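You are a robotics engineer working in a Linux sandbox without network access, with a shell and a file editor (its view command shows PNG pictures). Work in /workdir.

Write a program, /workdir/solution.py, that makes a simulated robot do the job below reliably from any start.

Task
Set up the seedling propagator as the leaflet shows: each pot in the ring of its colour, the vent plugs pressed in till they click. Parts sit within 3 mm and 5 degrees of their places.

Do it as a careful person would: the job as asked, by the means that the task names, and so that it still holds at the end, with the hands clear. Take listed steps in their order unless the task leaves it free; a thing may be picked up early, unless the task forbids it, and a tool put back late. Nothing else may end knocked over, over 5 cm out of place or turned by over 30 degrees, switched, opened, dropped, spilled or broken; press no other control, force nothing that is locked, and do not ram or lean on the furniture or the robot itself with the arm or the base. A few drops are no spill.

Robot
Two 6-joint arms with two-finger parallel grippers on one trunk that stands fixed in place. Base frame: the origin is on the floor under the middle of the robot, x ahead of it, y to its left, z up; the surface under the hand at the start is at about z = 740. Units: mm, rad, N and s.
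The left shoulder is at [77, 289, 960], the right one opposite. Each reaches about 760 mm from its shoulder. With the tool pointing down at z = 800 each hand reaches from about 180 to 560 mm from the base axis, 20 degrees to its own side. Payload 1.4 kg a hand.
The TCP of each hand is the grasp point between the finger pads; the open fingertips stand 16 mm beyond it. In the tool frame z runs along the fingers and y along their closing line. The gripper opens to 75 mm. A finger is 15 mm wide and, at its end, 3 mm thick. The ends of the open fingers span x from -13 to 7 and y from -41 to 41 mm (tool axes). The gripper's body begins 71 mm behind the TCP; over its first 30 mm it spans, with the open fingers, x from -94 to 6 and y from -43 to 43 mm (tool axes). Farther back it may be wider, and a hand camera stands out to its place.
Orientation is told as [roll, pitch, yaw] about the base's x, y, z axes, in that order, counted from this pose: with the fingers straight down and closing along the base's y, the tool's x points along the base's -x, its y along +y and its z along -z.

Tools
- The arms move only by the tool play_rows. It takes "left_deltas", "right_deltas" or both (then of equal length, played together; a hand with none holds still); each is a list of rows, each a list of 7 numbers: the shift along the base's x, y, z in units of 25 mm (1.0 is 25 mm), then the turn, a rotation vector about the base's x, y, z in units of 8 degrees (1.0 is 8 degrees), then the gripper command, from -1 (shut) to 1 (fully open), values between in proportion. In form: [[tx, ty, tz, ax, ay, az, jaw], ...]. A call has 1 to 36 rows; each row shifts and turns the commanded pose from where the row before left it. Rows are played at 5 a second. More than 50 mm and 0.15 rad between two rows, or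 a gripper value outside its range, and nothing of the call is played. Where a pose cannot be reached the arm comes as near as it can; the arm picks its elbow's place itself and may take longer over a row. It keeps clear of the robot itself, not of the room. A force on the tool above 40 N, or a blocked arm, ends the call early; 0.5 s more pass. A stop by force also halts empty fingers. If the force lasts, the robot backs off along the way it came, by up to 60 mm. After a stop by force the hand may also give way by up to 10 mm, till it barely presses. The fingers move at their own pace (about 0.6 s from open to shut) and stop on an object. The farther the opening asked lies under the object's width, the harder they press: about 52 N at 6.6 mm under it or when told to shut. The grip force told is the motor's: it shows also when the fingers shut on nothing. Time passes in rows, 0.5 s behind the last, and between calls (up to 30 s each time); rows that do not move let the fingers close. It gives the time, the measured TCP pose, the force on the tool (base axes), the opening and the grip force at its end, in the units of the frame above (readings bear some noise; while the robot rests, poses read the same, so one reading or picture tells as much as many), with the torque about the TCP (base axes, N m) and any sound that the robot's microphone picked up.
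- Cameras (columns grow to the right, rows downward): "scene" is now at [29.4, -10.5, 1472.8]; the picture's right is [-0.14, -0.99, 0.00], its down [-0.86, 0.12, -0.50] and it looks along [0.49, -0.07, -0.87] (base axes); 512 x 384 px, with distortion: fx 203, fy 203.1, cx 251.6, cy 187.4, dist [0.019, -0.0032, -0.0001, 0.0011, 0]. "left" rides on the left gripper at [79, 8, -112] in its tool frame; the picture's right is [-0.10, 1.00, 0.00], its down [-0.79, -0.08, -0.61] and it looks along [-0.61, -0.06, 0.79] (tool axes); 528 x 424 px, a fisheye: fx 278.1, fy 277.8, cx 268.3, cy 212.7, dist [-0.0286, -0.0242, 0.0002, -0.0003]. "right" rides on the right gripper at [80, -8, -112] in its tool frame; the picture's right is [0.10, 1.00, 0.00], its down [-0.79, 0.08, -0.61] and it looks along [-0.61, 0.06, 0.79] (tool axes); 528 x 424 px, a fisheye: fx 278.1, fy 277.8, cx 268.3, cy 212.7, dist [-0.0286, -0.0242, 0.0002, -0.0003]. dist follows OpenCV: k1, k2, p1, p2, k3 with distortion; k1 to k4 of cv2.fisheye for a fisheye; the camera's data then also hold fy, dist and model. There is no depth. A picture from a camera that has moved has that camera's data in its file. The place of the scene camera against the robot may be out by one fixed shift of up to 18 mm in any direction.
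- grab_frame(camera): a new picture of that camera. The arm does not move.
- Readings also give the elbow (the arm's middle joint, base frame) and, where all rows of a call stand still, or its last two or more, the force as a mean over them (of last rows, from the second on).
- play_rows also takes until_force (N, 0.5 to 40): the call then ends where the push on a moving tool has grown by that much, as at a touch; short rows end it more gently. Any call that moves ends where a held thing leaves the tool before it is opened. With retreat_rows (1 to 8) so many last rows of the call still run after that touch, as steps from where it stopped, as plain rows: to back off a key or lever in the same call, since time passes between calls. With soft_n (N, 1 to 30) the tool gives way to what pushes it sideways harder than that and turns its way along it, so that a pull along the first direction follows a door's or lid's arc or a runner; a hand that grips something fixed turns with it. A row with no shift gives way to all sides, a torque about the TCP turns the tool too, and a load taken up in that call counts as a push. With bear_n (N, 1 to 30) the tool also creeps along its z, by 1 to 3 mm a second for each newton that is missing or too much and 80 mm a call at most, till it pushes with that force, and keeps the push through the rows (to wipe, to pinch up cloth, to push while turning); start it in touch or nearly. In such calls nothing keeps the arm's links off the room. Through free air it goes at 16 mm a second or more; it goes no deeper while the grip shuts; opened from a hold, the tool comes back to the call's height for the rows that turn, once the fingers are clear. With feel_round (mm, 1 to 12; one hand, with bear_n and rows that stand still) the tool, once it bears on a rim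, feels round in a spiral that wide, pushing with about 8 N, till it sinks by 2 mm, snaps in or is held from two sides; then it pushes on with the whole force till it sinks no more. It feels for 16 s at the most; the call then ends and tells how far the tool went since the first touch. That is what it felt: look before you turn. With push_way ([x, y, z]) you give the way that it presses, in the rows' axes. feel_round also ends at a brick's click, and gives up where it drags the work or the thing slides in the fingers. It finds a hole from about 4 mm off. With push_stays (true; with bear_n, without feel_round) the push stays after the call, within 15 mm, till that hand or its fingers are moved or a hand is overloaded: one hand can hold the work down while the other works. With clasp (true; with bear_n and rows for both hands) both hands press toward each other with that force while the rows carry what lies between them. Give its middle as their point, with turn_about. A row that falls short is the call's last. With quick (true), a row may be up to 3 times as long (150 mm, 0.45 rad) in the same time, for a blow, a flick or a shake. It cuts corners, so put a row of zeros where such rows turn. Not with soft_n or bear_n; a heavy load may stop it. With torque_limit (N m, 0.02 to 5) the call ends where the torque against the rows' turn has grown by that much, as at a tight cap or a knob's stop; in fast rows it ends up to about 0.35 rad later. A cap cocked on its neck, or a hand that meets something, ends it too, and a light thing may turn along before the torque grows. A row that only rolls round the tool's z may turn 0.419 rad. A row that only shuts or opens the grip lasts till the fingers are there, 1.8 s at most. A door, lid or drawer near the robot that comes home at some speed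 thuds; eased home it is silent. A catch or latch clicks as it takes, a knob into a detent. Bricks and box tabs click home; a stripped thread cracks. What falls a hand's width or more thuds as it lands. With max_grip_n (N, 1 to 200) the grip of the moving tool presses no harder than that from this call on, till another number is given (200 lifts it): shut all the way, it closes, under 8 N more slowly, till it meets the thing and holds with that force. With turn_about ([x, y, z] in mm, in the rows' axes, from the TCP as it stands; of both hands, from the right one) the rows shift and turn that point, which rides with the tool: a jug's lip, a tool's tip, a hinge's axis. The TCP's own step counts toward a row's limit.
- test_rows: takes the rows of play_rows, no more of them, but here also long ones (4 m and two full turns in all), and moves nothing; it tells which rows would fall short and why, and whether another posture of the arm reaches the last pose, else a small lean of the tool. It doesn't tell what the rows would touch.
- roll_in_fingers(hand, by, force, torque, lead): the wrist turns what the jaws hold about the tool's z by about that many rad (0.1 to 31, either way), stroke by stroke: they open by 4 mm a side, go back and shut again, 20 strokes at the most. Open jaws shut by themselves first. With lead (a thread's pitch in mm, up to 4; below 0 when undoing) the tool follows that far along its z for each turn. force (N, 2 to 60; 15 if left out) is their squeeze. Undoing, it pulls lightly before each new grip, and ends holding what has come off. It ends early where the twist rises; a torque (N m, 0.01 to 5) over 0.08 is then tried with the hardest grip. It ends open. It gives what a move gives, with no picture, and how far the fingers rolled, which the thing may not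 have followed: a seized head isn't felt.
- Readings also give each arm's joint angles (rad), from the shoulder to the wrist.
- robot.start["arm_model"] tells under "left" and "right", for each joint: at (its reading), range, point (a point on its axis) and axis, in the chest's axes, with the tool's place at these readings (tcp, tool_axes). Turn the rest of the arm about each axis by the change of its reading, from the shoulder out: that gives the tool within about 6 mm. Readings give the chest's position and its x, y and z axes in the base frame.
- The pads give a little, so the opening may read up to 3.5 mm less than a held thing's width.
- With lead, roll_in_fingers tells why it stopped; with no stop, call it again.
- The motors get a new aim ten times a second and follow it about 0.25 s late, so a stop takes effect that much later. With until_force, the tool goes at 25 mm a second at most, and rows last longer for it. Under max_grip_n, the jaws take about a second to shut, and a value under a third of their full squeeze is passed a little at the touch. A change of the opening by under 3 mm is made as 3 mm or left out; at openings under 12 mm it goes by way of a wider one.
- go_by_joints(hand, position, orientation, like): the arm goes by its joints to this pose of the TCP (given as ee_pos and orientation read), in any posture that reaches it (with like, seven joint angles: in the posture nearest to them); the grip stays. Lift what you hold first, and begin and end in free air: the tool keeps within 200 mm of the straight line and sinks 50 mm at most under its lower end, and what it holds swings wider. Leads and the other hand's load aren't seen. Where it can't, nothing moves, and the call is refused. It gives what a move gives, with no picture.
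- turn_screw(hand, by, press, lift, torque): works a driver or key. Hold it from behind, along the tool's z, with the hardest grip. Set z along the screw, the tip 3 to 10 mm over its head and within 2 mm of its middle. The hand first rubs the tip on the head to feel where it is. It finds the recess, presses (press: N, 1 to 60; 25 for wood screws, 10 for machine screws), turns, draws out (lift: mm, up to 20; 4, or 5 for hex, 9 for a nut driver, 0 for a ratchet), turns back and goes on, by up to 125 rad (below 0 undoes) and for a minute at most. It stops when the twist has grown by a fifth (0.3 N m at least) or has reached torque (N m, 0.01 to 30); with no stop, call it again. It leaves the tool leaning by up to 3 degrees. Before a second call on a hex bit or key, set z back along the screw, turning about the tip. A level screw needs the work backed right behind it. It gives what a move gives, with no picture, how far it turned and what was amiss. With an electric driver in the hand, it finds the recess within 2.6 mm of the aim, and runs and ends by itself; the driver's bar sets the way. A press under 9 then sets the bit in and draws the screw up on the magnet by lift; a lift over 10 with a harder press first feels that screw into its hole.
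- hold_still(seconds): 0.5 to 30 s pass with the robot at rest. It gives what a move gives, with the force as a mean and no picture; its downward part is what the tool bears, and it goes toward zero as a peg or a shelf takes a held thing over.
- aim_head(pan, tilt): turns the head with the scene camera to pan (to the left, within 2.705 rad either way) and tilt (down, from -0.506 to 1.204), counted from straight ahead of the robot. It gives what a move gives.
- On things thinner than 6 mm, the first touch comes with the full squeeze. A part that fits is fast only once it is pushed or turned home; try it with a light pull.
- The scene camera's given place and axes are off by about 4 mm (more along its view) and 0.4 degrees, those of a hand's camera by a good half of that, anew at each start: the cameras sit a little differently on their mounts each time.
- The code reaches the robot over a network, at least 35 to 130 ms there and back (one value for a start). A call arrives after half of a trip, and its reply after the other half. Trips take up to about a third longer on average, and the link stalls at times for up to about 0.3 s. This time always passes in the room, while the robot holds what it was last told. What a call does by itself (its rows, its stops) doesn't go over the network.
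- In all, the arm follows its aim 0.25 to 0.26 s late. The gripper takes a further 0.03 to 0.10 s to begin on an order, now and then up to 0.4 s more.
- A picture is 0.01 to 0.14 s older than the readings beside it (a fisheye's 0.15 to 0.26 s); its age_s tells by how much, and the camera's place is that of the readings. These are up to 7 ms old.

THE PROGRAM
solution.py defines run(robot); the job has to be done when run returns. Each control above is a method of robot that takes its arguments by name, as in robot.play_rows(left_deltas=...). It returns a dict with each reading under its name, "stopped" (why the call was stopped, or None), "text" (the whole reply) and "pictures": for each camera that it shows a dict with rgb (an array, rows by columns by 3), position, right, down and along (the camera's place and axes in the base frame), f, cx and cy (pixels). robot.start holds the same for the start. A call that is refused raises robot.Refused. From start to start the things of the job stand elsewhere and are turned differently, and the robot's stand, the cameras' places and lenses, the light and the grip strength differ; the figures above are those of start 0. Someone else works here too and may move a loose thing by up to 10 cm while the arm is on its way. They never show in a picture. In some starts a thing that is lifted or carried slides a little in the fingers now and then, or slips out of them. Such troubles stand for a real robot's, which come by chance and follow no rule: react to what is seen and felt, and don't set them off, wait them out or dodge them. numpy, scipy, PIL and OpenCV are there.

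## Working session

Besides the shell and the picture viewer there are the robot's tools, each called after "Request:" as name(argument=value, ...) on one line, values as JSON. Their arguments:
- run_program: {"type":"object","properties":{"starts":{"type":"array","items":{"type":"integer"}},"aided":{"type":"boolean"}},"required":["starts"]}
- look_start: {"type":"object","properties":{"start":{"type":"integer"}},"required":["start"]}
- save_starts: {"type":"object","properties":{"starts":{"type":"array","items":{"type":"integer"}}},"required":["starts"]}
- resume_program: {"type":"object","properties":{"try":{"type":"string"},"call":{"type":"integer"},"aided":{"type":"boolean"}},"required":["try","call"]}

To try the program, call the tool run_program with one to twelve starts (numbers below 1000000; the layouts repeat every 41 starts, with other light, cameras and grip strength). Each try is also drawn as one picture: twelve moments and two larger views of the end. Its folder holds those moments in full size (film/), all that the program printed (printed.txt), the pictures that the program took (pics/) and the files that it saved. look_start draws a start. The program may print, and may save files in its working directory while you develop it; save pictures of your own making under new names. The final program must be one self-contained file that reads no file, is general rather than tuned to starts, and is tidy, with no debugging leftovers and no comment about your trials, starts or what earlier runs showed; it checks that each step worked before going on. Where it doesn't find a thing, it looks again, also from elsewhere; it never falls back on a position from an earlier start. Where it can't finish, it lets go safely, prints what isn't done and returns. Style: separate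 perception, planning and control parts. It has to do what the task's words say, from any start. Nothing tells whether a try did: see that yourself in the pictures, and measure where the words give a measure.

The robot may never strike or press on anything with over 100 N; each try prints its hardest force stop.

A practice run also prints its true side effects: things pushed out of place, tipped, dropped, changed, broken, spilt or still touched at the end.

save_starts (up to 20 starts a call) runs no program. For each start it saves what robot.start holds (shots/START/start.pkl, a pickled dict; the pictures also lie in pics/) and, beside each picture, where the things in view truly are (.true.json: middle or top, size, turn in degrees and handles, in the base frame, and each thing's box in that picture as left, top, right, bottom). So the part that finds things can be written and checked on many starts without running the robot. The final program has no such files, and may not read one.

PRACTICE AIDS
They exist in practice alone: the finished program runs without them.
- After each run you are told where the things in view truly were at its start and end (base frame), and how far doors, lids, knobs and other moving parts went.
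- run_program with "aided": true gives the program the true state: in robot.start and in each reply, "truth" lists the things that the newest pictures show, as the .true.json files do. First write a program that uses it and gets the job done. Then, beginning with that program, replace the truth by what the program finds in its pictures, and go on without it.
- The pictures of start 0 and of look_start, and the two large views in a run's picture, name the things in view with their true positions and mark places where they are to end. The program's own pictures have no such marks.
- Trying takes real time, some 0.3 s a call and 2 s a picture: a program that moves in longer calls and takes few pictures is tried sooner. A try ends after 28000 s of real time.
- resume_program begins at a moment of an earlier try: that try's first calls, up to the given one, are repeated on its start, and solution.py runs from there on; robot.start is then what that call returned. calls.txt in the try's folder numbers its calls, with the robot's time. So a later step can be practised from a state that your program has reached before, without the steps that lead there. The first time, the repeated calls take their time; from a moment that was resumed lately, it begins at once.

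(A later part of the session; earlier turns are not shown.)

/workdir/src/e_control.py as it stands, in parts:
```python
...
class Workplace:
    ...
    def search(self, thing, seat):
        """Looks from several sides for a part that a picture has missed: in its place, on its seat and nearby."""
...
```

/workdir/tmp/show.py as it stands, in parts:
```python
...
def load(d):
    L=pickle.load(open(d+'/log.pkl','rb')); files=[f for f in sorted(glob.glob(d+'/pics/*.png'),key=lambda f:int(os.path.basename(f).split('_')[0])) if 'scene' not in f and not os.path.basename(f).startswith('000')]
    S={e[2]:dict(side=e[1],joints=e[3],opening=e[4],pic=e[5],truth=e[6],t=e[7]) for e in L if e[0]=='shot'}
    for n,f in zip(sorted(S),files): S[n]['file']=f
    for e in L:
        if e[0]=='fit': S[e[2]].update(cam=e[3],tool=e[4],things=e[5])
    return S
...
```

```bash
cd /workdir && ls runs/039_start210/pics | head -20; ls runs/039_start210/film; cat src/b_models.py | head -150
```

```text
000_left.json
000_left.png
000_right.json
000_right.png
000_scene.json
000_scene.png
005_scene.json
005_scene.png
008_left.json
008_left.png
010_left.json
010_left.png
013_left.json
013_left.png
015_left.json
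015_left.png
018_left.json
018_left.png
020_right.json
020_right.png
00_0s.png
01_20s.png
02_46s.png
03_103s.png
04_131s.png
05_160s.png
06_201s.png
07_237s.png
08_293s.png
09_363s.png
10_426s.png
11_523s.png


class Grip:
    """A way to hold a part: where, along which line and how hard the fingers close, and how low their tips go."""

    def __init__(self, place, azimuth, width, low, top, squeeze=200, cost=0.0):
        self.place, self.azimuth, self.width, self.low, self.top = place, azimuth, width, low, top
        self.squeeze, self.cost, self.depth = squeeze, cost, top - low

    def opening(self, gap):
        return min(round(self.width + gap), WIDEST)

    def extra_gap(self, skew):
        """How much wider the part is for fingers that come askew."""
        return (self.width + FINGER_WIDTH * abs(np.sin(skew))) / np.cos(skew) - self.width

    def tool(self, tilt):
        """The tool's pose in the part's frame, leaning by the tilt about the closing line."""
        axes = about_z(self.azimuth - np.pi / 2) @ about_y(-tilt) @ FINGERS_DOWN
        height = self.low + 7 * (np.cos(tilt) + abs(np.sin(tilt)))
        return make_pose(np.r_[self.place, height] - axes @ PAD_MIDDLE, axes)


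class Rest:
    """A way in which a part rests on the table: its pose in a level frame below its origin, and grips in that frame."""

    def __init__(self, vertices, leaning, grips):
        vertices = vertices @ about_y(leaning).T
        self.pose, self.grips = make_pose(-vertices[:, 2].min() * UP, about_y(leaning)), grips
        self.bounds = np.c_[vertices.min(0), vertices.max(0)][:2]
        self.lies, self.is_upturned = is_lying(self.pose), leaning == np.pi

    def sole(self, margin):
        """Points all over the part's footprint, widened by a margin, in the part's frame."""
        xs, ys = (np.linspace(low, high, int((high - low) / 18) + 2) for low, high in self.bounds + [-margin, margin])
        return carry(inverse(self.pose), list(itertools.product(xs, ys, [0])))

    def below(self, pose):
        """The pose in which a part that is about in this attitude comes to rest."""
        way = pose[:2, 2] if self.lies else (pose @ inverse(self.pose))[:2, 0]
        return make_pose([*pose[:2, 3], TABLE], about_z(np.arctan2(way[1], way[0]))) @ self.pose


class Kind:
    """The shape of a part. Its frame has the origin in the middle of its foot, x along its length and z up.

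    The bulk is what the hand keeps clear of, the veil a clear shell that dims what lies behind it, and the backdrops
    are coloured faces against which another part of that colour does not show.
    """

    def __init__(self, name, solids, marks=(), grips=(), is_round=False, *, bulk=None, veil=None, backdrops=(),
                 snaps=False):
        self.name, self.solids, self.marks, self.is_round = name, solids, marks, is_round
        self.bulk, self.veil, self.backdrops, self.snaps = bulk or solids, veil, backdrops, snaps
        self.vertices = np.vstack([solid.vertices for solid in solids])
        self.hull = box(*np.c_[self.vertices.min(0), self.vertices.max(0)])
        self.height, self.is_flat = self.vertices[:, 2].max(), bool(backdrops)
        self.rests = [Rest(self.vertices, 0, grips)]
        self.turns = np.array([make_pose(axes=about_z(a * DEG)) for a in range(0, 360, 15 if is_round else 180)])

    def may_lie(self, leaning, waist):
        """Adds that the part may lie on its side, where it is gripped across at some height of its own."""
        rest, upright = Rest(self.vertices, leaning * DEG, []), self.rests[0].grips[0]
        x, y, z = carry(rest.pose, waist * UP)
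        rest.grips = [Grip((x, y), side * np.pi / 2, upright.width, low, 2 * z, upright.squeeze, cost)
                      for side in (1, -1) for low, cost in ((max(z - 10, 1.8), 0), (0.8 * z, 2))]
        self.rests.append(rest)
        return self

    def may_stand_on_head(self, low, top):
        self.rests.append(Rest(self.vertices, np.pi, [Grip((0, 0), 0, self.rests[0].grips[0].width, low, top)]))
        return self

    def rest_at(self, pose):
        return min(self.rests, key=lambda rest: abs(lean(rest.pose) - lean(pose)))

    def edges(self, eye, spacing):
        """The edge points that the part does not hide itself: places, directions, outward ways and colours."""
        found = []
        for solid in (solid for solid in self.solids if solid.colour):
            points, ways = along_line(solid.outline(eye), eye, spacing)
            outward = unit(np.cross(ways, points - eye))
            outward *= np.sign(((points - solid.centre) * outward).sum(1))[:, None]
            beside, keep = points + 0.8 * outward, np.ones(len(points), bool)
            for other in (other for other in self.solids if other is not solid):
                if other.colour == solid.colour:
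                    keep &= ~other.blocks(eye, eye + 3 * (beside - eye), 0)
                elif not other.clear and not solid.clear:
                    keep &= ~other.blocks(eye, beside, 0)
            found.append((points[keep], ways[keep], outward[keep], np.full(keep.sum(), COLOURS.index(solid.colour))))
        for mark in (mark for mark in self.marks if mark.shows_from(eye)):
            points, ways = along_line(mark.corners, eye, spacing)
            outward = np.cross(ways, UP)
            keep = np.sign(mark.facing) * (unit(eye - points) * outward).sum(1) >= abs(mark.facing)
            for other in (other for other in self.solids if not other.clear):
                keep &= ~other.blocks(eye, points + 3.5 * unit(eye - points), 0.3)
            outward = outward if mark.inside else -outward
            found.append((points[keep], ways[keep], outward[keep], np.full(keep.sum(), COLOURS.index(mark.colour))))
        return [np.concatenate(column) for column in zip(*found)]


def bevelled_box(half_x, half_y, low, high, bevel, colour, clear=False):
    sides = [rectangle(half_x - dx, half_y - bevel + dx, z) for z in (low + bevel, high - bevel) for dx in (0, bevel)]
    ends = [rectangle(half_x - bevel, half_y - bevel, z) for z in (low, high)]
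    return Solid(np.vstack(sides + ends), colour, clear)


def make_tray():
    solids = [bevelled_box(101, 66, 0, RIM, 1.6, "green", clear=True), box((-100, 100), (-65, 65), (0, TRAY_FLOOR - 1))]
    grips = []
    for side in (1, -1):
        for inner_x, inner_y, top in ((97.8, 63, RIM - 0.3), (91, 55.8, LEDGE)):
            solids += [box((side * inner_x, side * 100), (-65, 65), (0, top)),
                       box((-100, 100), (side * inner_y, side * 65), (0, top))]
        grips += [Grip((side * 96, 0), 0, 10, 12, RIM), Grip((0, side * 61), np.pi / 2, 10, 12, RIM)]
    steps = [(97.8, 63, RIM, False), (97.8, 63, LEDGE, True), (91, 55.8, LEDGE, False), (91, 55.8, TRAY_FLOOR, True)]
    marks = [Mark(rectangle(x, y, z), "light", inside, FAR, 300) for x, y, z, inside in steps]
    marks += [Mark(rectangle(100.6, 65.6, RIM - 1.2), "light", True, NEAR, 200),
              Mark(rectangle(97.8, 63, RIM), "light", False, NEAR, 200)]
    return Kind("tray", solids, marks, grips, bulk=solids[1:])


def make_rack():
    """The rack is held by a tab or, where those are out of reach, by the edge of its plate beside a hole."""
    solids, grips = [box((-89.6, 89.6), (-54.55, 54.55), (PLATE - 1, PLATE), "pale")], []
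    for side in (1, -1):
        solids += [box((-3.5, 3.5), (side * 26, side * 52), (PLATE, 44))]
        solids += [box((x - 4, x + 4), (side * 46, side * 53), (0, PLATE - 1)) for x in (-84, 84)]
        grips += [Grip((0, side * 39), 0, 7, 28, 44), Grip((0, side * 39), np.pi / 2, 26, 28, 44)]
    marks = [Mark(circle(11.75, PLATE), "light", False, NEAR)]
    for colour, (x, y) in RINGS.items():
        marks += [Mark(circle(24.5, PLATE + 0.2, (x, y)), colour, True),
                  Mark(circle(19.25, PLATE + 0.2, (x, y)), colour, False, NEAR)]
        grips += [Grip((np.sign(x) * 81, y), 0, 16, 12, PLATE, cost=6),
                  Grip((x, np.sign(y) * 49), np.pi / 2, 10, 12, PLATE, cost=6)]
    disks = [(24.5, place, colour) for colour, place in RINGS.items()] + [(12.5, (0, 0), "dark")]
    disks = [Solid(np.vstack([circle(radius, z, place, 16) for z in (PLATE - 1, PLATE)]), colour)
             for radius, place, colour in disks]
    return Kind("rack", solids, marks, grips, backdrops=[solids[0], *disks])


def make_dome():
    shell = Solid(np.vstack([rectangle(95.1, 59.6, 0), rectangle(95.1, 59.6, 10.5), rectangle(87.4, 52.8, ROOF + 0.6)]),
                  "pale", clear=True)
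    marks = [Mark(rectangle(95.1, 59.6, 10.5), "light", True, FAR),
             Mark(rectangle(93.8, 59.1, 10.5), "light", False, NEAR)]
    for x in VENTS:
        marks += [Mark(circle(14, ROOF, (x, 0)), "green", True), Mark(circle(9.55, ROOF, (x, 0)), "green", False)]
    return Kind("dome", [shell, bevelled_box(6.5, 23.55, ROOF - 0.6, 100, 1.2, "green")], marks,
                [Grip((0, 0), 0, 13, 84, 100), Grip((0, 0), np.pi / 2, 47, 84, 100)], veil=shell)
```

View /workdir/runs/039_start210/film.png

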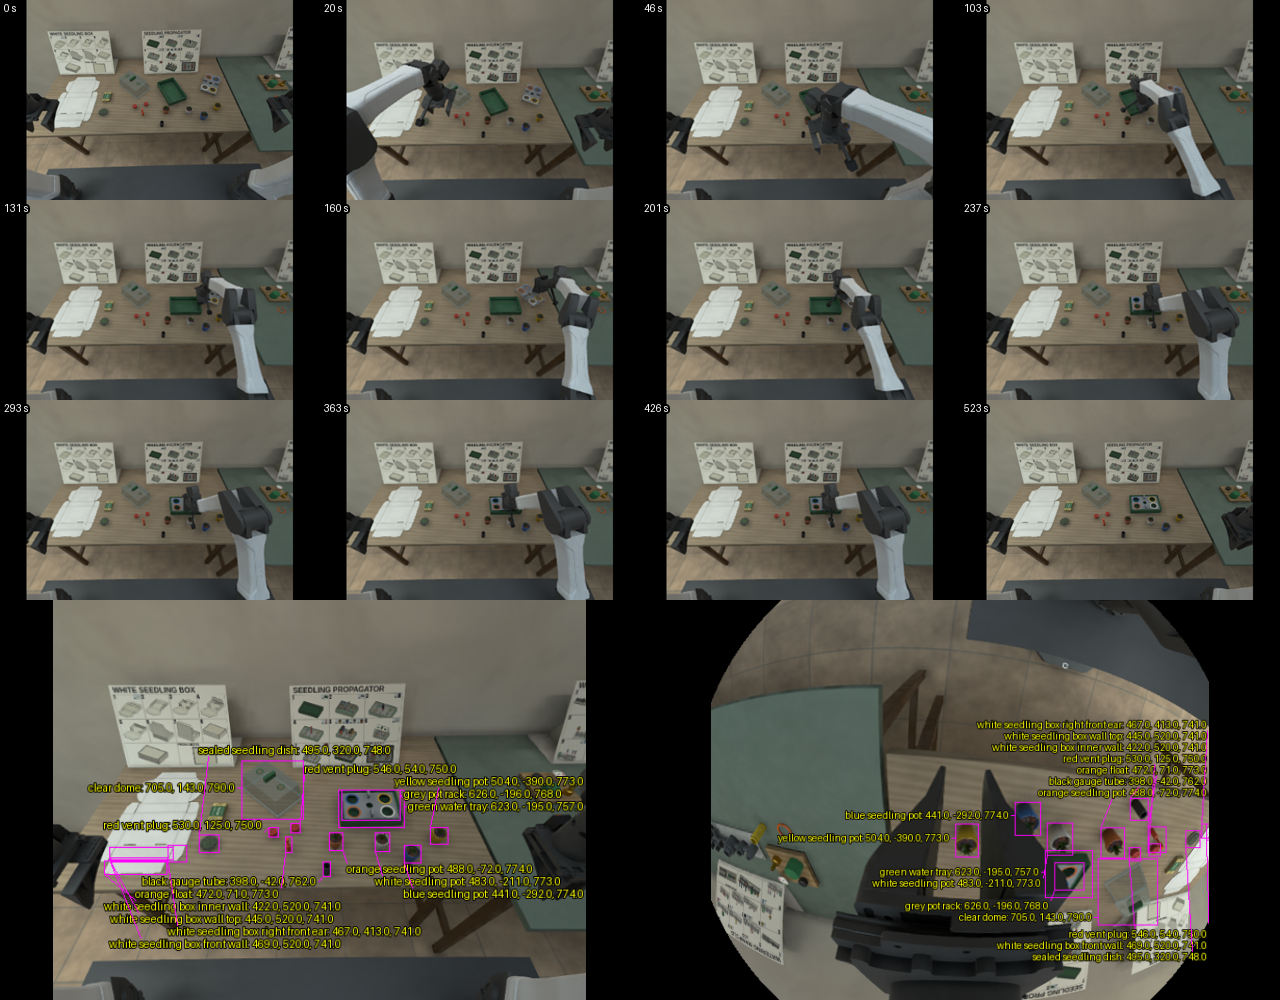

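```bash
cd /workdir && awk '/MOVE dome/{f=1} /MISHAP/{if(f)exit} f' runs/039_start207/dbg.txt | grep -v "lower\|refit" | cut -c1-150 | head -75
```

```text
 491.8 MOVE dome right w 13 tilt 35 cost 3.04 from [507.  84. 740.] to [ 507. -184.  766.] skew 0 cpu 66
 499.3   #87 m1 dome 395/0.85 e[-0.1  0.   0. ]y0.5t0.0/0 tray 0/0.00 e[ 0.  -2.4 -0. ]y0.3t0.0/0
 501.7   #88 m1 dome 400/0.80 e[-0.1 -0.1  0. ]y0.5t0.0/0 tray 0/0.00 e[ 0.1 -2.4 -0. ]y0.3t0.0/0
 504.1   #89 m1 dome 474/0.55 e[ 0.2 -0.4  0. ]y0.5t0.0/0 tray 0/0.00 e[ 0.1 -2.4 -0. ]y0.3t0.0/0
 505.5 grasp miss [0.1 0.2 1.8][ 0. -0. -0.]
 506.7 closed 13.4 13
 506.7   #90 m2 dome 450/0.59 e[ 0.8 -1.5  0.5]y0.5t0.1/0 tray 0/0.00 e[ 0.1 -2.4 -0. ]y0.3t0.0/0
 508.5   #91 m1 dome 450/0.58 e[1.  0.2 1.8]y0.6t1.4/2 tray 0/0.00 e[ 0.1 -2.4 -0. ]y0.3t0.0/0
 517.0   #92 m1 dome 450/0.61 e[ 2.8 -3.4 -0.8]y0.2t0.6/0 tray 17/0.78 e[ 1.1 -3.2 -0. ]y0.3t0.0/0
 522.1   #93 m1 dome 450/0.54 e[ 2.1 -3.5  0.2]y0.2t0.8/0 tray 20/0.62 e[ 1.1 -3.2 -0. ]y0.3t0.0/0
 525.9   #94 m2 dome 450/0.54 e[ 2.2 -2.9  0.1]y0.6t0.3/1 tray 20/0.64 e[ 0.9 -3.1 -0. ]y0.3t0.0/0
 525.9 align [-1.7 -0.2 -0.2][ 0.1  0.3 -0.3]
 527.5 entered [0.1 0.  1.3][ 0.1 -0.  -0.2] [ 1.1 -0.1 -0.9]
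 541.5   #95 m13 dome 435/0.56 e[ 1.3 -2.9 -0. ]y0.1t0.5/1 tray 19/0.29 e[ 0.8 -2.4 -0. ]y0.3t0.0/0
 541.5 align [-0.3 -0.9 -0. ][-0.4 -0.2  0.2]
 543.2 entered [ 0.9 -2.5  1.7][-0.4 -0.  -0.3] [ 0.6  0.7 -1.3]
 546.6   #96 m4 dome 396/0.64 e[ 3.4 -6.7  0.3]y0.2t1.1/1 tray 107/0.77 e[ 2.5 -1.  -0. ]y0.5t0.0/0
 546.6 down [ 0.6  4.8 -1.3][-1.   0.5  0.3] fault 7.86 [-0.6  0.1  0.7]
 552.2   #97 m4 dome 434/0.59 e[ 2.9 -4.6 -0.1]y-0.3t0.5/1 tray 19/0.19 e[ 2.3 -0.5 -0. ]y0.5t0.0/0
 552.2 align [0.  1.4 0. ][ 0.3  0.4 -0.2]
 557.4   #98 m4 dome 434/0.59 e[ 3.  -3.6 -0.3]y0.6t0.4/1 tray 18/0.26 e[ 2.2 -0.2 -0. ]y0.6t0.0/0
 557.4 align [-0.1 -0.5  0.3][ 0.1  0.4 -0. ]
 559.0 entered [-2.4  0.8 -0.7][0.  0.8 0.2] [1.3 0.2 0.1]
 562.5   #99 m4 dome 427/0.58 e[ 2.3 -4.4 -0.7]y0.5t0.6/0 tray 65/0.40 e[ 2.1 -0.  -0. ]y0.5t0.0/0
 562.5 down [-1.5 -2.1 -7.3][-0.5  0.3  0.1] fault 8.72 [ 0.2 -1.1  4.3]
 568.3   #100 m4 dome 435/0.58 e[ 2.  -4.7 -1.2]y-0.3t0.2/0 tray 19/0.26 e[ 2.   0.1 -0. ]y0.5t0.0/0
 568.3 align [ 1.1 -0.8  0.1][ 0.  -0.2 -0.1]
 572.2   #101 m3 dome 434/0.57 e[ 1.8 -4.3 -0.8]y-0.3t0.2/0 tray 19/0.25 e[ 1.9  0.3 -0. ]y0.5t0.0/0
 572.2 align [-1.1 -0.9 -0.2][ 0.   0.2 -0.2]
 575.1   #102 m2 dome 435/0.59 e[ 2.  -4.  -0.2]y0.6t0.1/0 tray 18/0.32 e[ 1.9  0.4 -0. ]y0.5t0.0/0
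 575.1 align [-0.2 -0.  -0.8][ 0.1 -0.  -0.1]
 576.6 entered [-1.7  0.6  2.3][0.  0.4 0.2] [ 0.4 -0.9 -0.7]
 580.1   #103 m4 dome 394/0.70 e[ 2.5 -6.2 -0.9]y0.1t0.6/0 tray 94/0.81 e[ 3.3  0.3 -0. ]y0.5t0.0/0
 580.1 down [-0.6  5.3 -0.2][-0.3  0.5  0.4] fault 6.53 [-0.5 -0.3  1.9]
 584.8   #104 m3 dome 368/0.89 e[ 2.7 -5.4 -0.3]y-0.1t0.5/0 tray 8/0.00 e[ 3.3  0.6 -0. ]y0.5t0.0/0
 584.8 released [-0.4  5.6  0.3][-0.4  0.   0.6] fault 7.46
 584.8 MOVE dome right w 47 tilt 15 cost 0.15 from [ 510. -186.  766.] to [ 509. -180.  766.] skew 0 cpu 76
 596.4   #105 m2 dome 398/0.92 e[ 1.5 -2.9 -0.1]y0.2t0.4/0 tray 0/0.00 e[ 2.1  3.  -0. ]y0.9t0.0/0
 598.5   #106 m1 dome 400/0.93 e[ 1.4 -2.9 -0.1]y0.1t0.4/0 tray 4/0.00 e[ 2.1  2.9 -0. ]y0.7t0.0/0
 601.6   #107 m2 dome 406/0.88 e[ 1.4 -3.2 -0.1]y0.0t0.4/0 tray 8/0.00 e[ 2.   2.6 -0. ]y0.6t0.0/0
 601.6 grasp miss [ 0.3 -0.   0.1][ 0.2 -0.6 -0. ]
 603.2 closed 47.5 47
 603.2   #108 m1 dome 406/0.89 e[ 1.5 -3.5 -0.1]y0.0t0.4/0 tray 8/0.00 e[ 2.   2.5 -0. ]y0.5t0.0/0
 605.2   #109 m1 dome 411/0.89 e[ 2.  -4.2 -1. ]y0.1t0.6/1 tray 6/0.00 e[ 2.   2.6 -0. ]y0.5t0.0/0
 612.5   #110 m1 dome 411/0.90 e[ 2.2 -4.1  4.3]y0.3t0.9/0 tray 53/0.56 e[ 5.5  4.5 -0. ]y-0.7t0.0/0
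 618.6   #111 m1 dome 412/0.86 e[ 3.5 -2.3  0.9]y-0.2t0.6/1 tray 1/0.00 e[ 5.4  4.2 -0. ]y-0.3t0.0/0
 622.0   #112 m2 dome 411/0.86 e[ 4.2 -2.3  1. ]y-0.6t0.2/1 tray 0/0.00 e[ 5.5  4.2 -0. ]y-0.2t0.0/0
 622.0 align [-1.8 -0.4 -1.1][0.1 0.1 0.4]
 623.5 entered [0.7 1.4 5.4][ 0.3 -0.4  0. ] [-1.1 -1.  -1.8]
 639.8   #113 m15 dome 408/0.87 e[ 4.  -2.5 -0.7]y0.2t0.3/1 tray 4/0.00 e[ 5.1  3.7 -0. ]y-0.2t0.0/0
 639.8 align [ 0.3 -0.6  0.7][ 0.2 -0.2 -0.3]
 641.5 entered [-0.6 -0.4  0. ][ 0.1  0.1 -0.3] [ 0.6 -0.6  0.6]
 645.0   #114 m4 dome 407/0.88 e[ 4.1 -2.3 -0.4]y-0.1t0.5/0 tray 4/0.00 e[ 5.   3.8 -0. ]y-0.2t0.0/0
 645.0 down [-1.4 -0.2 -7.7][-0.4  0.4 -0.1] fault 8.75 [ 1.  -1.   5.8]
 646.6   #115 m1 dome 406/0.87 e[ 4.5 -2.7  0.2]y0.0t0.4/0 tray 4/0.00 e[ 5.   3.8 -0. ]y-0.2t0.0/0
 646.6 align [0.4 0.2 1.8][-0.4  0.1 -0.2]
 648.3 entered [-2.8 -1.1 -1.1][-0.4  0.8 -0.3] [1.6 0.6 1.2]
 649.5   #116 m2 dome 406/0.88 e[ 4.3 -2.2 -0.7]y0.0t0.8/0 tray 4/0.00 e[ 5.   3.9 -0. ]y-0.1t0.0/0
 649.5 down [-1.9 -0.2 -8.3][-0.4  0.7 -0.1] fault 9.99 [ 2.7 -0.5  3.1]
 654.5   #117 m4 dome 407/0.88 e[ 4.4 -2.8 -0.6]y-0.1t0.2/1 tray 3/0.00 e[ 5.   3.9 -0. ]y-0.1t0.0/0
 654.5 align [-0.  -0.2 -0.5][ 0.1  0.1 -0. ]
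 656.1 entered [-1.4  1.4 -0.4][-0.   0.4  0.2] [ 0.8 -1.   1.8]
 658.5   #118 m3 dome 406/0.88 e[ 4.2 -2.2 -0.5]y-0.2t0.8/0 tray 5/0.00 e[ 4.8  3.8 -0. ]y-0.1t0.0/0
 658.5 down [ 0.1 -0.3 -7.6][-0.5  0.6  0.1] fault 9.18 [3.3 0.1 4.1]
 666.2   #119 m6 dome 410/0.87 e[ 4.4 -2.7 -0.4]y-0.1t0.0/1 tray 3/0.00 e[ 4.9  3.7 -0. ]y-0.1t0.0/0
 666.2 align [ 0.  -0.7 -2.6][-0. -0. -0.]
 667.7   #120 m1 dome 406/0.88 e[ 4.  -3.2 -0.5]y-0.1t0.1/1 tray 4/0.00 e[ 4.9  3.6 -0. ]y-0.1t0.0/0
 667.7 align [ 0.3 -0.3  2.5][0.  0.1 0. ]
 669.4 entered [-0.5 -0.2  0.3][ 0.   0.3 -0.2] [1.3 0.6 0.1]
 672.9   #121 m4 dome 406/0.88 e[ 4.5 -2.5 -1. ]y-0.0t0.5/0 tray 5/0.00 e[ 5.   3.5 -0. ]y-0.1t0.0/0
 672.9 down [-1.9 -0.1 -8.1][-0.1  0.5 -0.1] fault 9.24 [-2.2 -0.6  1.8]
 677.9   #122 m4 dome 407/0.87 e[ 4.2 -2.6  0. ]y-0.0t0.4/1 tray 3/0.00 e[ 5.   3.7 -0. ]y-0.1t0.0/0
 677.9 align [-0.5  0.7 -0. ][ 0.1  0.4 -0.1]
 679.5 entered [-0.4  1.2  0. ][0.  0.4 0. ] [ 2.3 -0.2  2.1]
 683.0   #123 m4 dome 406/0.88 e[ 3.9 -2.8 -1.1]y-0.0t0.3/1 tray 4/0.00 e[ 4.9  3.7 -0. ]y-0.1t0.0/0
```

```bash
cd /workdir && awk '/ 734.* MOVE plug/{f=1} /MISHAP/{if(f)exit} f' runs/039_start215/dbg.txt | grep -v "refit" | cut -c1-150 | head -60
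```

```text
 734.1 MOVE plug left w 28 tilt -10 cost 2.09 from [237. 286. 740.] to [505.  20. 838.] skew 0 cpu 72
 752.4   #116 m4 plug 34/1.00 e[-2.7  2.4  0. ]t0.0/0 dome 0/0.00 e[ 2.1 -0.  -0.1]y0.2t0.1/0
 756.0   #117 m1 plug 110/1.00 e[-2.7  2.1  0. ]t0.0/0 dome 3/0.00 e[ 2.1 -0.1 -0.1]y0.2t0.1/0
 760.2   #118 m3 plug 122/1.00 e[-2.3  2.   0. ]t0.0/0 dome 11/0.30 e[ 2.1 -0.1 -0.1]y0.2t0.1/0
 762.8 grasp miss [1.3 0.2 0.5][-0.1 -0.1 -0.1]
 764.0 closed 26.4 28
 764.0   #119 m3 plug 102/0.99 e[-1.5  1.2  0.3]t0.9/0 dome 12/0.25 e[ 2.1 -0.1 -0.1]y0.2t0.1/0
 765.8   #120 m1 plug 102/0.99 e[-2.1  1.5  0.4]t0.4/1 dome 4/0.00 e[ 2.1 -0.1 -0.1]y0.2t0.1/0
 779.6   #121 m2 plug 102/1.00 e[ 2.7 -1.2 -0.3]t0.5/0 dome 293/0.99 e[ 2.  -1.1 -0.1]y-0.0t0.1/0
 803.0   #122 m12 plug 102/0.98 e[ 2.4 -0.6 -0.2]t0.8/1 dome 267/0.97 e[ 1.9 -0.5 -0.1]y0.0t0.1/0
 803.0 align [ 0.1  2.4 -2.5][ 0.6 -0.5  0. ]
 807.0   #123 m2 plug 102/1.00 e[ 2.2 -1.  -0.2]t0.5/1 dome 285/0.96 e[ 1.9 -0.4 -0.1]y0.1t0.1/0
 807.0 align [ 0.2 -0.1 -1.6][-0.1 -0.5  0. ]
 809.3 entered [-1.3  2.3 -2. ][ 0.   0.2 -0. ] [-1.8 -0.4 -0.8]
 811.1    lower 4.48 [-3.2  2.4 -8.3][ 0.3  0.5 -0. ] [-1.   0.2 -1. ]
 812.8    lower 0.98 [-7.1  2.1 -6.5][ 0.3  1.3 -0. ] [1.6 0.2 1.1]
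 814.2    lower -2.52 [-6.   4.1 -7.2][ 0.7  2.  -0. ] [ 1.1 -0.6  0.1]
 814.2   #124 m4 plug 102/1.00 e[ 1.7 -0.2  0.3]t1.9/2 dome 283/0.95 e[ 1.6 -0.5 -0. ]y0.0t0.1/0
 814.2 down [-6.9  2.  -6. ][ 0.4  1.9 -0. ] fault 9.63 [ 1.1 -0.6  0.1]
 817.3   #125 m1 plug 101/1.00 e[ 2.  -0.7 -0.5]t3.1/3 dome 293/0.99 e[ 1.5 -0.7 -0. ]y0.0t0.1/0
 830.7   #126 m7 plug 102/1.00 e[ 1.3 -1.6 -0.2]t1.2/1 dome 279/0.97 e[ 1.3 -0.8 -0. ]y0.0t0.1/0
 830.7 align [-4.7  3.1 -6.5][ 0.6  1.  -0. ]
 841.9   #127 m6 plug 102/1.00 e[ 2.3 -1.4 -0.3]t0.4/0 dome 282/0.97 e[ 1.5 -0.8 -0. ]y0.0t0.1/0
 841.9 align [-0.3  1.9 -4.4][ 0.4  0.  -0. ]
 851.3   #128 m5 plug 101/1.00 e[ 2.1 -1.1  0.1]t0.1/1 dome 279/0.92 e[ 1.6 -0.5 -0. ]y0.1t0.1/0
 851.3 align [0.1 0.8 1.2][-0.  -0.1  0. ]
 860.8   #129 m5 plug 102/1.00 e[ 1.9 -0.2 -0.4]t0.2/1 dome 284/0.95 e[ 1.7 -0.1 -0. ]y0.1t0.1/0
 860.8 align [0.3 0.4 0.7][-0.1 -0.2  0. ]
 863.1 entered [-4.4  1.4 -3.7][ 0.4  0.8 -0. ] [ 0.3 -0.2 -0.2]
 864.9    lower 6.15 [ 0.8  1.3 -8.1][-0.1 -0.2  0. ] [-1.1 -0.4 -1.2]
 866.7    lower 2.65 [-2.1  1.5 -6.7][ 0.2  0.4 -0. ] [ 0.2 -0.4  0. ]
 867.9    lower -0.85 [-3.6  1.  -5.8][ 0.2  0.5 -0. ] [-0.5 -0.5  0.6]
 869.3    lower -3 [-3.6  4.5 -6.1][ 0.6  1.2 -0. ] [ 2.9 -1.4 -0.1]
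 869.3   #130 m5 plug 101/1.00 e[ 1.4 -0.6  0.2]t1.3/1 dome 275/0.95 e[ 1.4 -0.4 -0. ]y0.0t0.1/0
 869.3 down [-4.7  2.5 -5.9][ 0.5  1.2 -0. ] fault 8.15 [ 2.9 -1.4 -0.1]
 872.4   #131 m1 plug 102/1.00 e[ 2.9 -1.3 -0.8]t2.2/2 dome 293/0.99 e[ 2. -1. -0.]y0.0t0.1/0
 886.0   #132 m7 plug 101/0.98 e[ 1.6 -1.2  0.4]t0.2/1 dome 278/0.96 e[ 1.5 -0.8 -0. ]y0.0t0.1/0
 886.0 align [-2.   0.1 -0.1][ 0.   0.2 -0. ]
 890.1   #133 m2 plug 101/1.00 e[ 1.6 -0.8 -0.1]t0.3/1 dome 277/0.93 e[ 1.6 -0.8 -0. ]y0.0t0.1/0
 890.1 align [ 0.2 -0.2 -0.6][ 0.  -0.2  0. ]
 892.4 entered [-2.2  1.5  0.4][ 0.1  0.4 -0. ] [ 0.7 -0.2  3.3]
 894.2    lower 2.09 [-4.1  1.  -7.6][ 0.4  0.6 -0. ] [-1.6  1.   0.1]
 896.2    lower -1.41 [-5.1  1.3 -6.1][ 0.3  1.  -0. ] [ 1.5 -1.   0.1]
 898.1    lower -3 [-5.   3.2 -5.9][ 0.6  1.2 -0. ] [ 1.9 -0.7  0.4]
 898.1   #134 m4 plug 102/1.00 e[ 2.  -0.6  0.3]t1.3/1 dome 273/0.95 e[ 1.4 -0.9 -0. ]y0.0t0.1/0
 898.1 down [-5.2  4.  -6. ][ 0.4  1.3 -0. ] fault 9.14 [ 1.9 -0.7  0.4]
 901.2   #135 m1 plug 102/1.00 e[ 2.  -1.7 -0.2]t1.7/1 dome 287/1.00 e[ 1.7 -1.2 -0. ]y-0.0t0.1/0
 913.4   #136 m7 plug 102/0.99 e[ 2.  -0.5 -0.2]t0.8/1 dome 275/0.97 e[ 2.1 -0.  -0. ]y0.1t0.1/0
 913.4 align [-1.2  4.3 -1.5][ 0.5  0.6 -0. ]
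 922.1   #137 m6 plug 102/1.00 e[ 2.6 -0.1  0.3]t1.2/1 dome 288/0.98 e[ 2.  -0.1 -0. ]y0.1t0.1/0
 922.1 align [-3.9  1.8 -5. ][ 0.6  1.  -0. ]
 933.3   #138 m6 plug 102/1.00 e[ 1.8 -1.  -0.5]t1.7/1 dome 292/0.97 e[ 1.8 -0.3  0. ]y0.0t0.1/0
 933.3 align [-6.4  2.5 -9.2][ 0.8  1.5 -0. ]
 944.7   #139 m6 plug 102/1.00 e[ 2.5 -0.3  0.1]t1.0/1 dome 291/0.97 e[ 1.7 -0.4  0. ]y0.0t0.1/0
 944.7 align [-5.   1.7 -5.8][ 0.4  0.9 -0. ]
 957.5 entered [-4.9  2.8 -4.1][ 0.4  0.9 -0. ] [0.3 1.1 0.6]
 959.3    lower 6.58 [ -2.5   0.1 -10. ][ 0.1  0.3 -0. ] [-1.6  0.6 -0.8]
 961.1    lower 3.08 [-5.9  2.2 -8.9][ 0.4  1.  -0. ] [ 2.  -0.8 -0.2]
 963.1    lower -0.42 [-5.5  3.1 -8.3][ 0.7  1.7 -0. ] [-2.4  0.3 -0.2]
 963.1   #140 m10 plug 101/1.00 e[ 1.7 -0.9 -1.4]t1.7/2 dome 283/0.97 e[ 1.6 -0.5  0. ]y0.0t0.1/0
```

```bash
cd /workdir && export OMP_NUM_THREADS=1 OPENBLAS_NUM_THREADS=1 && cat tmp/show.py | head -50; python tmp/show.py 039_start207 1 3 92 93 96 104 110 111
```

```text
# usage: show.py rundir scale cols n[:name[:half]] ...   overlays of fitted models on the n-th shot (name prefixed by ! = no dots)
exec(open('/workdir/tmp/dev.py').read())
KINDS={k.name:k for k in [make_tray(),make_rack(),make_dome(),*map(make_pot,RINGS),make_float(),make_plug(),make_tube()]}
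def load(d):
    L=pickle.load(open(d+'/log.pkl','rb')); files=[f for f in sorted(glob.glob(d+'/pics/*.png'),key=lambda f:int(os.path.basename(f).split('_')[0])) if 'scene' not in f and not os.path.basename(f).startswith('000')]
    S={e[2]:dict(side=e[1],joints=e[3],opening=e[4],pic=e[5],truth=e[6],t=e[7]) for e in L if e[0]=='shot'}
    for n,f in zip(sorted(S),files): S[n]['file']=f
    for e in L:
        if e[0]=='fit': S[e[2]].update(cam=e[3],tool=e[4],things=e[5])
    return S
def view_of(s):
    p=dict(s['pic']); p['rgb']=cv2.imread(s['file'])[...,::-1]; return View(p,s.get('cam',cam_of(p)))
if __name__=='__main__':
    d=sys.argv[1]; S=load(d if '/' in d else 'runs/'+d); sc=float(sys.argv[2]); ims=[]
    for a in sys.argv[4:]:
        a=a.split(':'); s=S[int(a[0])]; v=view_of(s); uv=[]; box=None; plain=len(a)>1 and a[1].startswith('!')
        for name,T,c,m,f,_ in s.get('things',[]):
            P=KINDS[name].edges(carry(inverse(T),s['cam'][:3,3]),0.02)[0]; px=v.pixels(carry(inverse(s['cam'])@T,P))
            if c and not plain: uv.append((px,(0,0,255) if m>0.42 else (255,0,255)))
            if len(a)>1 and name.startswith(a[1].strip('!')) and c:
                ctr=v.pixels(carry(inverse(s['cam'])@T,KINDS[name].hull.centre)); h=float(a[2]) if len(a)>2 else 150
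                if box is None or c>cbest: box=(ctr[0]-h,ctr[1]-h*0.8,ctr[0]+h,ctr[1]+h*0.8); cbest=c
        k=sc*150/(float(a[2]) if len(a)>2 else 150) if box else sc
        im=dots(v.rgb,uv,k,box); cv2.putText(im,a[0],(4,16),0,0.55,(0,255,255),2); ims.append(im)
    mont(ims,int(sys.argv[3]))
```

View /workdir/tmp/m.png

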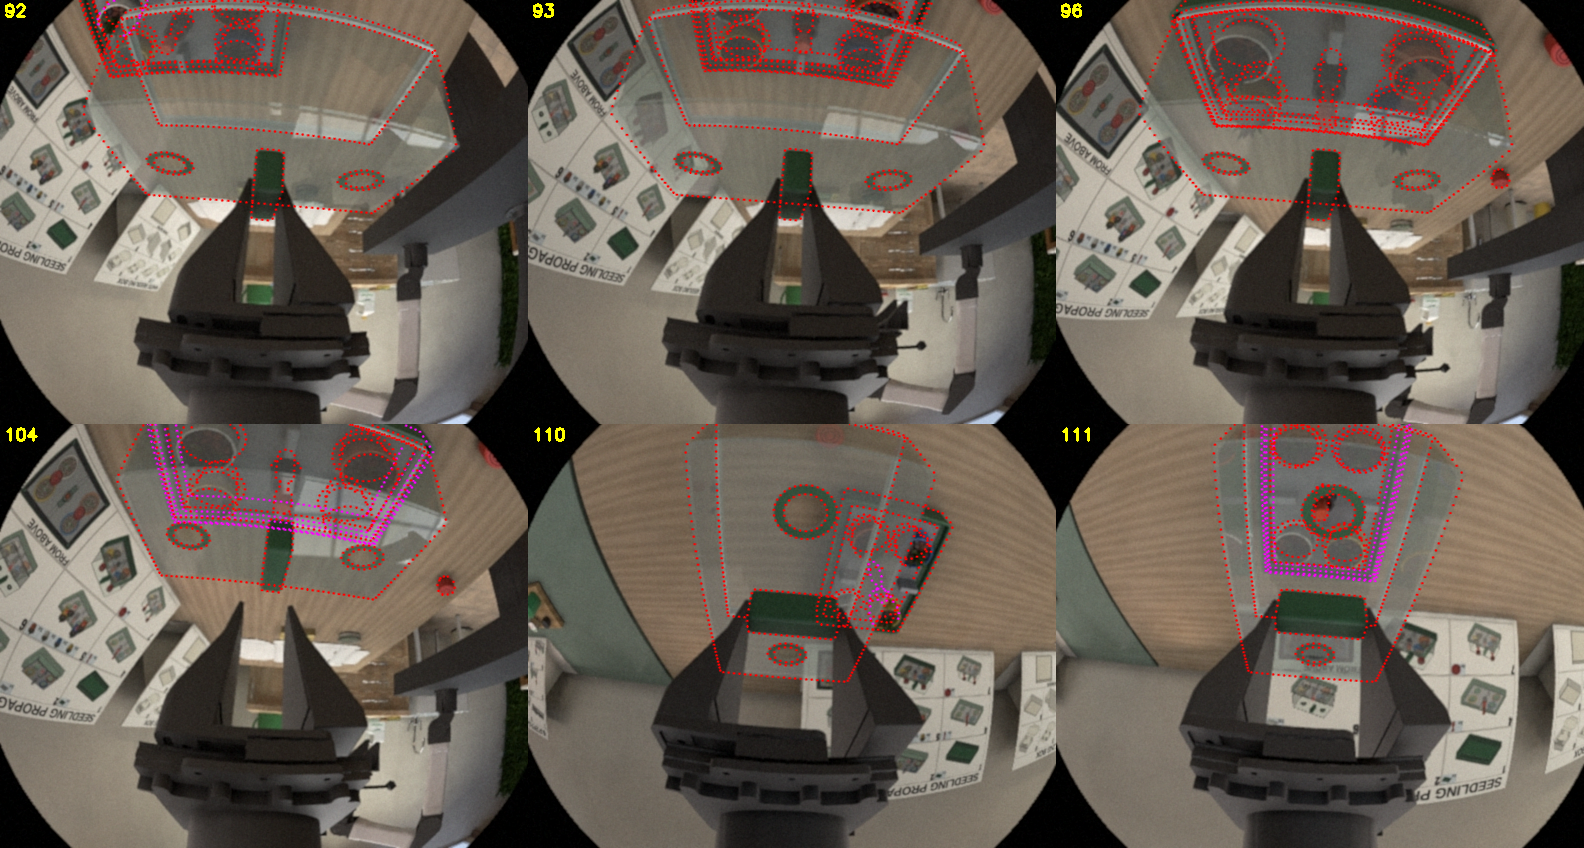

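```bash
cd /workdir && cat > tmp/puts.py <<'E'
# per seating: kind, elbow, tilt, cost, pecks, outcome
import sys,re,glob,pickle,numpy as np
rows=[]
for d in [x for a in sys.argv[1:] for x in sorted(glob.glob(f'/workdir/runs/{a}*'))]:
    L=pickle.load(open(d+'/log.pkl','rb')); S={e[2]:e for e in L if e[0]=='shot'}
    cur=None
    for l in open(d+'/dbg.txt'):
        w=l.split()
        if len(w)<2: continue
        if w[1]=='MOVE':
            m=re.search(r'MOVE (.*) (left|right) w (\d+) tilt (\S+) cost (\S+) from \[(.*?)\] to \[(.*?)\]',l); z=float(m[7].split()[2])
            cur=dict(run=d.split('/')[-1],t=w[0],kind=m[1].split()[-1],w=int(m[3]),tilt=int(m[4]),cost=float(m[5]),pecks=0,al=0,ok=False,elbow=None,n=None,par=[],q=None)
            if not (z<741 and cur['kind'] in('tray','rack','dome','pot','tube','plug') or z<741): rows.append(cur)
        elif cur is None: continue
        elif w[1].startswith('#'):
            cur['n']=int(w[1][1:]); m=re.search(r'tray (\d+)/(\S+)',l)
            if m and cur['al']==0 and cur['kind']=='dome': cur['par'].append(int(m[1]))
        elif w[1]=='align':
            cur['al']+=1
            if cur['elbow'] is None: cur['elbow']=S[cur['n']][3][2]; cur['q']=S[cur['n']][3]
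        elif w[1]=='down': cur['pecks']+=1
        elif w[1]=='DONE' and w[-1]==cur['kind']: cur['ok']=True; cur=None
rows=[r for r in rows if r['elbow'] is not None]
pickle.dump(rows,open('/workdir/tmp/puts.pkl','wb'))
for kinds in (('rack',),('dome',),('tube','float'),('pot',),('plug',)):
    print(kinds)
    for lo,hi in ((0,.6),(.6,.7),(.7,.8),(.8,.9),(.9,1.1),(1.1,1.4),(1.4,1.8),(1.8,3)):
        R=[r for r in rows if r['kind'] in kinds and lo<=r['elbow']<hi]
        if R: print(f"  elbow {lo}-{hi}: n {len(R)} first-try {np.mean([r['pecks']==1 and r['ok'] for r in R]):.2f} ok {np.mean([r['ok'] for r in R]):.2f} pecks {np.mean([r['pecks'] for r in R]):.1f} aligns/peck {sum(r['al'] for r in R)/max(1,sum(r['pecks'] for r in R)):.1f} cost {np.mean([r['cost'] for r in R]):.1f}")
print('bad:')
for r in rows:
    if r['pecks']>2 or not r['ok']: print(' ',r['run'],r['t'],r['kind'],r['w'],r['tilt'],r['cost'],'pecks',r['pecks'],r['ok'],r['q'].round(2),r['par'][-2:])
print('dome par',sorted([(max(r['par'][-2:]),r['pecks'],int(r['ok'])) for r in rows if r['kind']=='dome']))
E
python tmp/puts.py 028 029 034 038 039
```

```text
('rack',)
  elbow 0.7-0.8: n 2 first-try 0.50 ok 1.00 pecks 2.5 aligns/peck 3.8 cost 1.9
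  elbow 0.8-0.9: n 3 first-try 1.00 ok 1.00 pecks 1.0 aligns/peck 4.0 cost 1.6
  elbow 0.9-1.1: n 3 first-try 1.00 ok 1.00 pecks 1.0 aligns/peck 4.3 cost 4.8
  elbow 1.1-1.4: n 9 first-try 0.67 ok 1.00 pecks 1.7 aligns/peck 2.9 cost 0.5
  elbow 1.4-1.8: n 19 first-try 0.58 ok 0.95 pecks 2.0 aligns/peck 2.8 cost 1.3
  elbow 1.8-3: n 14 first-try 0.57 ok 0.86 pecks 2.9 aligns/peck 3.2 cost 1.6
('dome',)
  elbow 0-0.6: n 14 first-try 0.93 ok 1.00 pecks 1.1 aligns/peck 3.7 cost 1.9
  elbow 0.6-0.7: n 9 first-try 0.89 ok 1.00 pecks 1.1 aligns/peck 3.3 cost 0.7
  elbow 0.7-0.8: n 3 first-try 1.00 ok 1.00 pecks 1.0 aligns/peck 4.0 cost 0.6
  elbow 0.8-0.9: n 1 first-try 1.00 ok 1.00 pecks 1.0 aligns/peck 2.0 cost 1.5
  elbow 0.9-1.1: n 9 first-try 0.89 ok 0.89 pecks 1.8 aligns/peck 2.2 cost 1.4
  elbow 1.1-1.4: n 8 first-try 0.88 ok 0.88 pecks 1.2 aligns/peck 2.5 cost 1.6
  elbow 1.4-1.8: n 3 first-try 1.00 ok 1.00 pecks 1.0 aligns/peck 3.0 cost 2.4
('tube', 'float')
  elbow 0.6-0.7: n 2 first-try 1.00 ok 1.00 pecks 1.0 aligns/peck 4.0 cost 0.3
  elbow 0.7-0.8: n 8 first-try 0.88 ok 1.00 pecks 1.1 aligns/peck 2.3 cost 0.9
  elbow 0.8-0.9: n 11 first-try 0.73 ok 0.91 pecks 1.3 aligns/peck 3.2 cost 0.6
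  elbow 0.9-1.1: n 19 first-try 0.89 ok 1.00 pecks 1.4 aligns/peck 2.3 cost 0.5
  elbow 1.1-1.4: n 23 first-try 0.83 ok 0.96 pecks 1.3 aligns/peck 2.7 cost 0.6
  elbow 1.4-1.8: n 21 first-try 0.90 ok 1.00 pecks 1.1 aligns/peck 2.2 cost 0.6
  elbow 1.8-3: n 10 first-try 0.90 ok 1.00 pecks 1.3 aligns/peck 2.7 cost 0.3
('pot',)
  elbow 0-0.6: n 1 first-try 0.00 ok 1.00 pecks 3.0 aligns/peck 2.0 cost 0.8
  elbow 0.6-0.7: n 4 first-try 1.00 ok 1.00 pecks 1.0 aligns/peck 2.0 cost 4.0
  elbow 0.7-0.8: n 14 first-try 1.00 ok 1.00 pecks 1.0 aligns/peck 1.9 cost 0.7
  elbow 0.8-0.9: n 27 first-try 1.00 ok 1.00 pecks 1.0 aligns/peck 1.8 cost 0.6
  elbow 0.9-1.1: n 27 first-try 1.00 ok 1.00 pecks 1.0 aligns/peck 1.5 cost 0.5
  elbow 1.1-1.4: n 26 first-try 1.00 ok 1.00 pecks 1.0 aligns/peck 1.3 cost 0.4
  elbow 1.4-1.8: n 47 first-try 1.00 ok 1.00 pecks 1.0 aligns/peck 1.4 cost 0.4
  elbow 1.8-3: n 37 first-try 0.97 ok 0.97 pecks 1.0 aligns/peck 1.4 cost 1.0
('plug',)
  elbow 0.6-0.7: n 1 first-try 1.00 ok 1.00 pecks 1.0 aligns/peck 4.0 cost 2.7
  elbow 0.7-0.8: n 4 first-try 0.75 ok 0.75 pecks 2.8 aligns/peck 3.0 cost 2.3
  elbow 0.8-0.9: n 16 first-try 0.88 ok 1.00 pecks 1.1 aligns/peck 2.5 cost 0.9
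  elbow 0.9-1.1: n 24 first-try 0.96 ok 1.00 pecks 1.0 aligns/peck 2.2 cost 0.7
  elbow 1.1-1.4: n 16 first-try 0.94 ok 1.00 pecks 1.2 aligns/peck 1.9 cost 1.3
  elbow 1.4-1.8: n 21 first-try 0.90 ok 1.00 pecks 1.1 aligns/peck 2.0 cost 0.5
  elbow 1.8-3: n 9 first-try 0.89 ok 1.00 pecks 1.1 aligns/peck 1.6 cost 0.2
bad:
  028_start0 171.1 rack 7 20 1.15 pecks 4 True [0.65 1.12 0.73 0.99 1.78 0.69] []
  028_start0 385.8 tube 22 10 0.21 pecks 6 True [0.6  0.95 1.06 0.91 1.65 0.51] []
  028_start19 60.1 rack 7 15 0.2 pecks 5 True [ 0.63  0.94  1.1   1.03  1.33 -0.94] []
  028_start22 184.6 rack 7 10 0.22 pecks 4 True [ 0.39  0.56  1.79  0.67  1.54 -0.13] []
  028_start25 57.9 rack 7 25 0.9 pecks 4 True [0.68 0.45 1.98 0.38 1.85 0.74] []
  029_start45 152.8 tube 22 -15 5.07 pecks 4 False [0.5  0.85 1.35 1.18 1.52 0.32] []
  029_start45 279.1 tube 22 10 0.22 pecks 4 True [0.56 0.46 1.92 0.58 1.67 0.39] []
  029_start50 386.6 pot 42 20 0.79 pecks 3 True [0.65 1.23 0.54 1.09 1.57 0.14] []
  029_start70 60.6 rack 7 15 0.13 pecks 3 True [ 0.32  0.71  1.52  0.69  1.42 -0.56] []
  034_start69 307.5 float 12 15 0.31 pecks 3 True [ 0.34  0.48  1.7   0.69  1.56 -0.02] []
  034_start83 140.0 tube 22 10 0.2 pecks 4 True [0.23 1.   0.99 1.02 1.62 0.19] []
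  034_start86 59.4 rack 7 15 0.13 pecks 3 True [0.54 0.49 1.88 0.48 1.7  0.37] []
  034_start93 60.4 rack 7 15 0.13 pecks 8 False [0.63 0.64 1.63 0.7  1.75 0.77] []
  034_start96 124.1 rack 7 35 3.44 pecks 7 True [ 0.28  0.52  1.96  0.02  1.43 -0.16] []
  038_start134 60.0 rack 7 15 0.1 pecks 4 True [0.63 0.63 1.65 0.68 1.76 0.78] []
  038_start169 193.7 rack 7 45 7.16 pecks 8 False [ 0.26  0.62  1.86 -0.15  1.75  0.2 ] []
  039_start206 192.1 float 12 10 0.0 pecks 3 True [ 0.24  0.98  0.86  1.18  1.58 -0.04] []
  039_start206 469.3 pot 42 40 4.66 pecks 1 False [ 0.39  0.54  1.96 -0.02  1.67  0.07] []
  039_start207 491.8 dome 13 35 3.04 pecks 3 False [ 0.12  0.68  1.19  1.14  0.97 -1.25] [20, 20]
  039_start207 584.8 dome 47 15 0.15 pecks 8 False [0.27 0.79 0.96 1.2  1.68 0.43] [1, 0]
  039_start209 202.8 float 12 15 0.36 pecks 1 False [ 0.96  0.95  0.87  1.02  1.5  -0.12] []
  039_start210 178.3 rack 7 45 7.55 pecks 8 False [ 0.25  0.62  1.89 -0.21  1.73  0.19] []
  039_start213 793.4 plug 28 35 2.8 pecks 5 True [ 0.38  0.7   1.3   0.66  1.49 -0.12] []
  039_start215 734.1 plug 28 -10 2.09 pecks 8 False [0.44 1.01 0.75 1.31 1.38 1.77] []
dome par [(0, 1, 1), (0, 1, 1), (0, 1, 1), (0, 1, 1), (0, 1, 1), (0, 1, 1), (0, 1, 1), (0, 1, 1), (0, 1, 1), (0, 1, 1), (0, 1, 1), (0, 1, 1), (0, 1, 1), (0, 1, 1), (0, 1, 1), (0, 2, 1), (1, 1, 1), (1, 1, 1), (1, 8, 0), (3, 1, 1), (3, 1, 1), (3, 1, 1), (9, 1, 1), (15, 1, 1), (17, 2, 1), (20, 1, 1), (20, 3, 0), (21, 1, 1), (21, 1, 1), (22, 1, 1), (23, 1, 1), (24, 1, 1), (26, 1, 1), (27, 1, 1), (29, 1, 1), (30, 1, 1), (30, 1, 1), (35, 1, 1), (36, 1, 1), (39, 1, 1), (43, 1, 1), (44, 1, 1), (66, 1, 1), (78, 1, 1), (79, 1, 1), (79, 1, 1), (85, 1, 1)]
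```

```bash
cd /workdir && grep -n "class Arm" -A75 src/a_geometry.py
```

```text
(no output)
```

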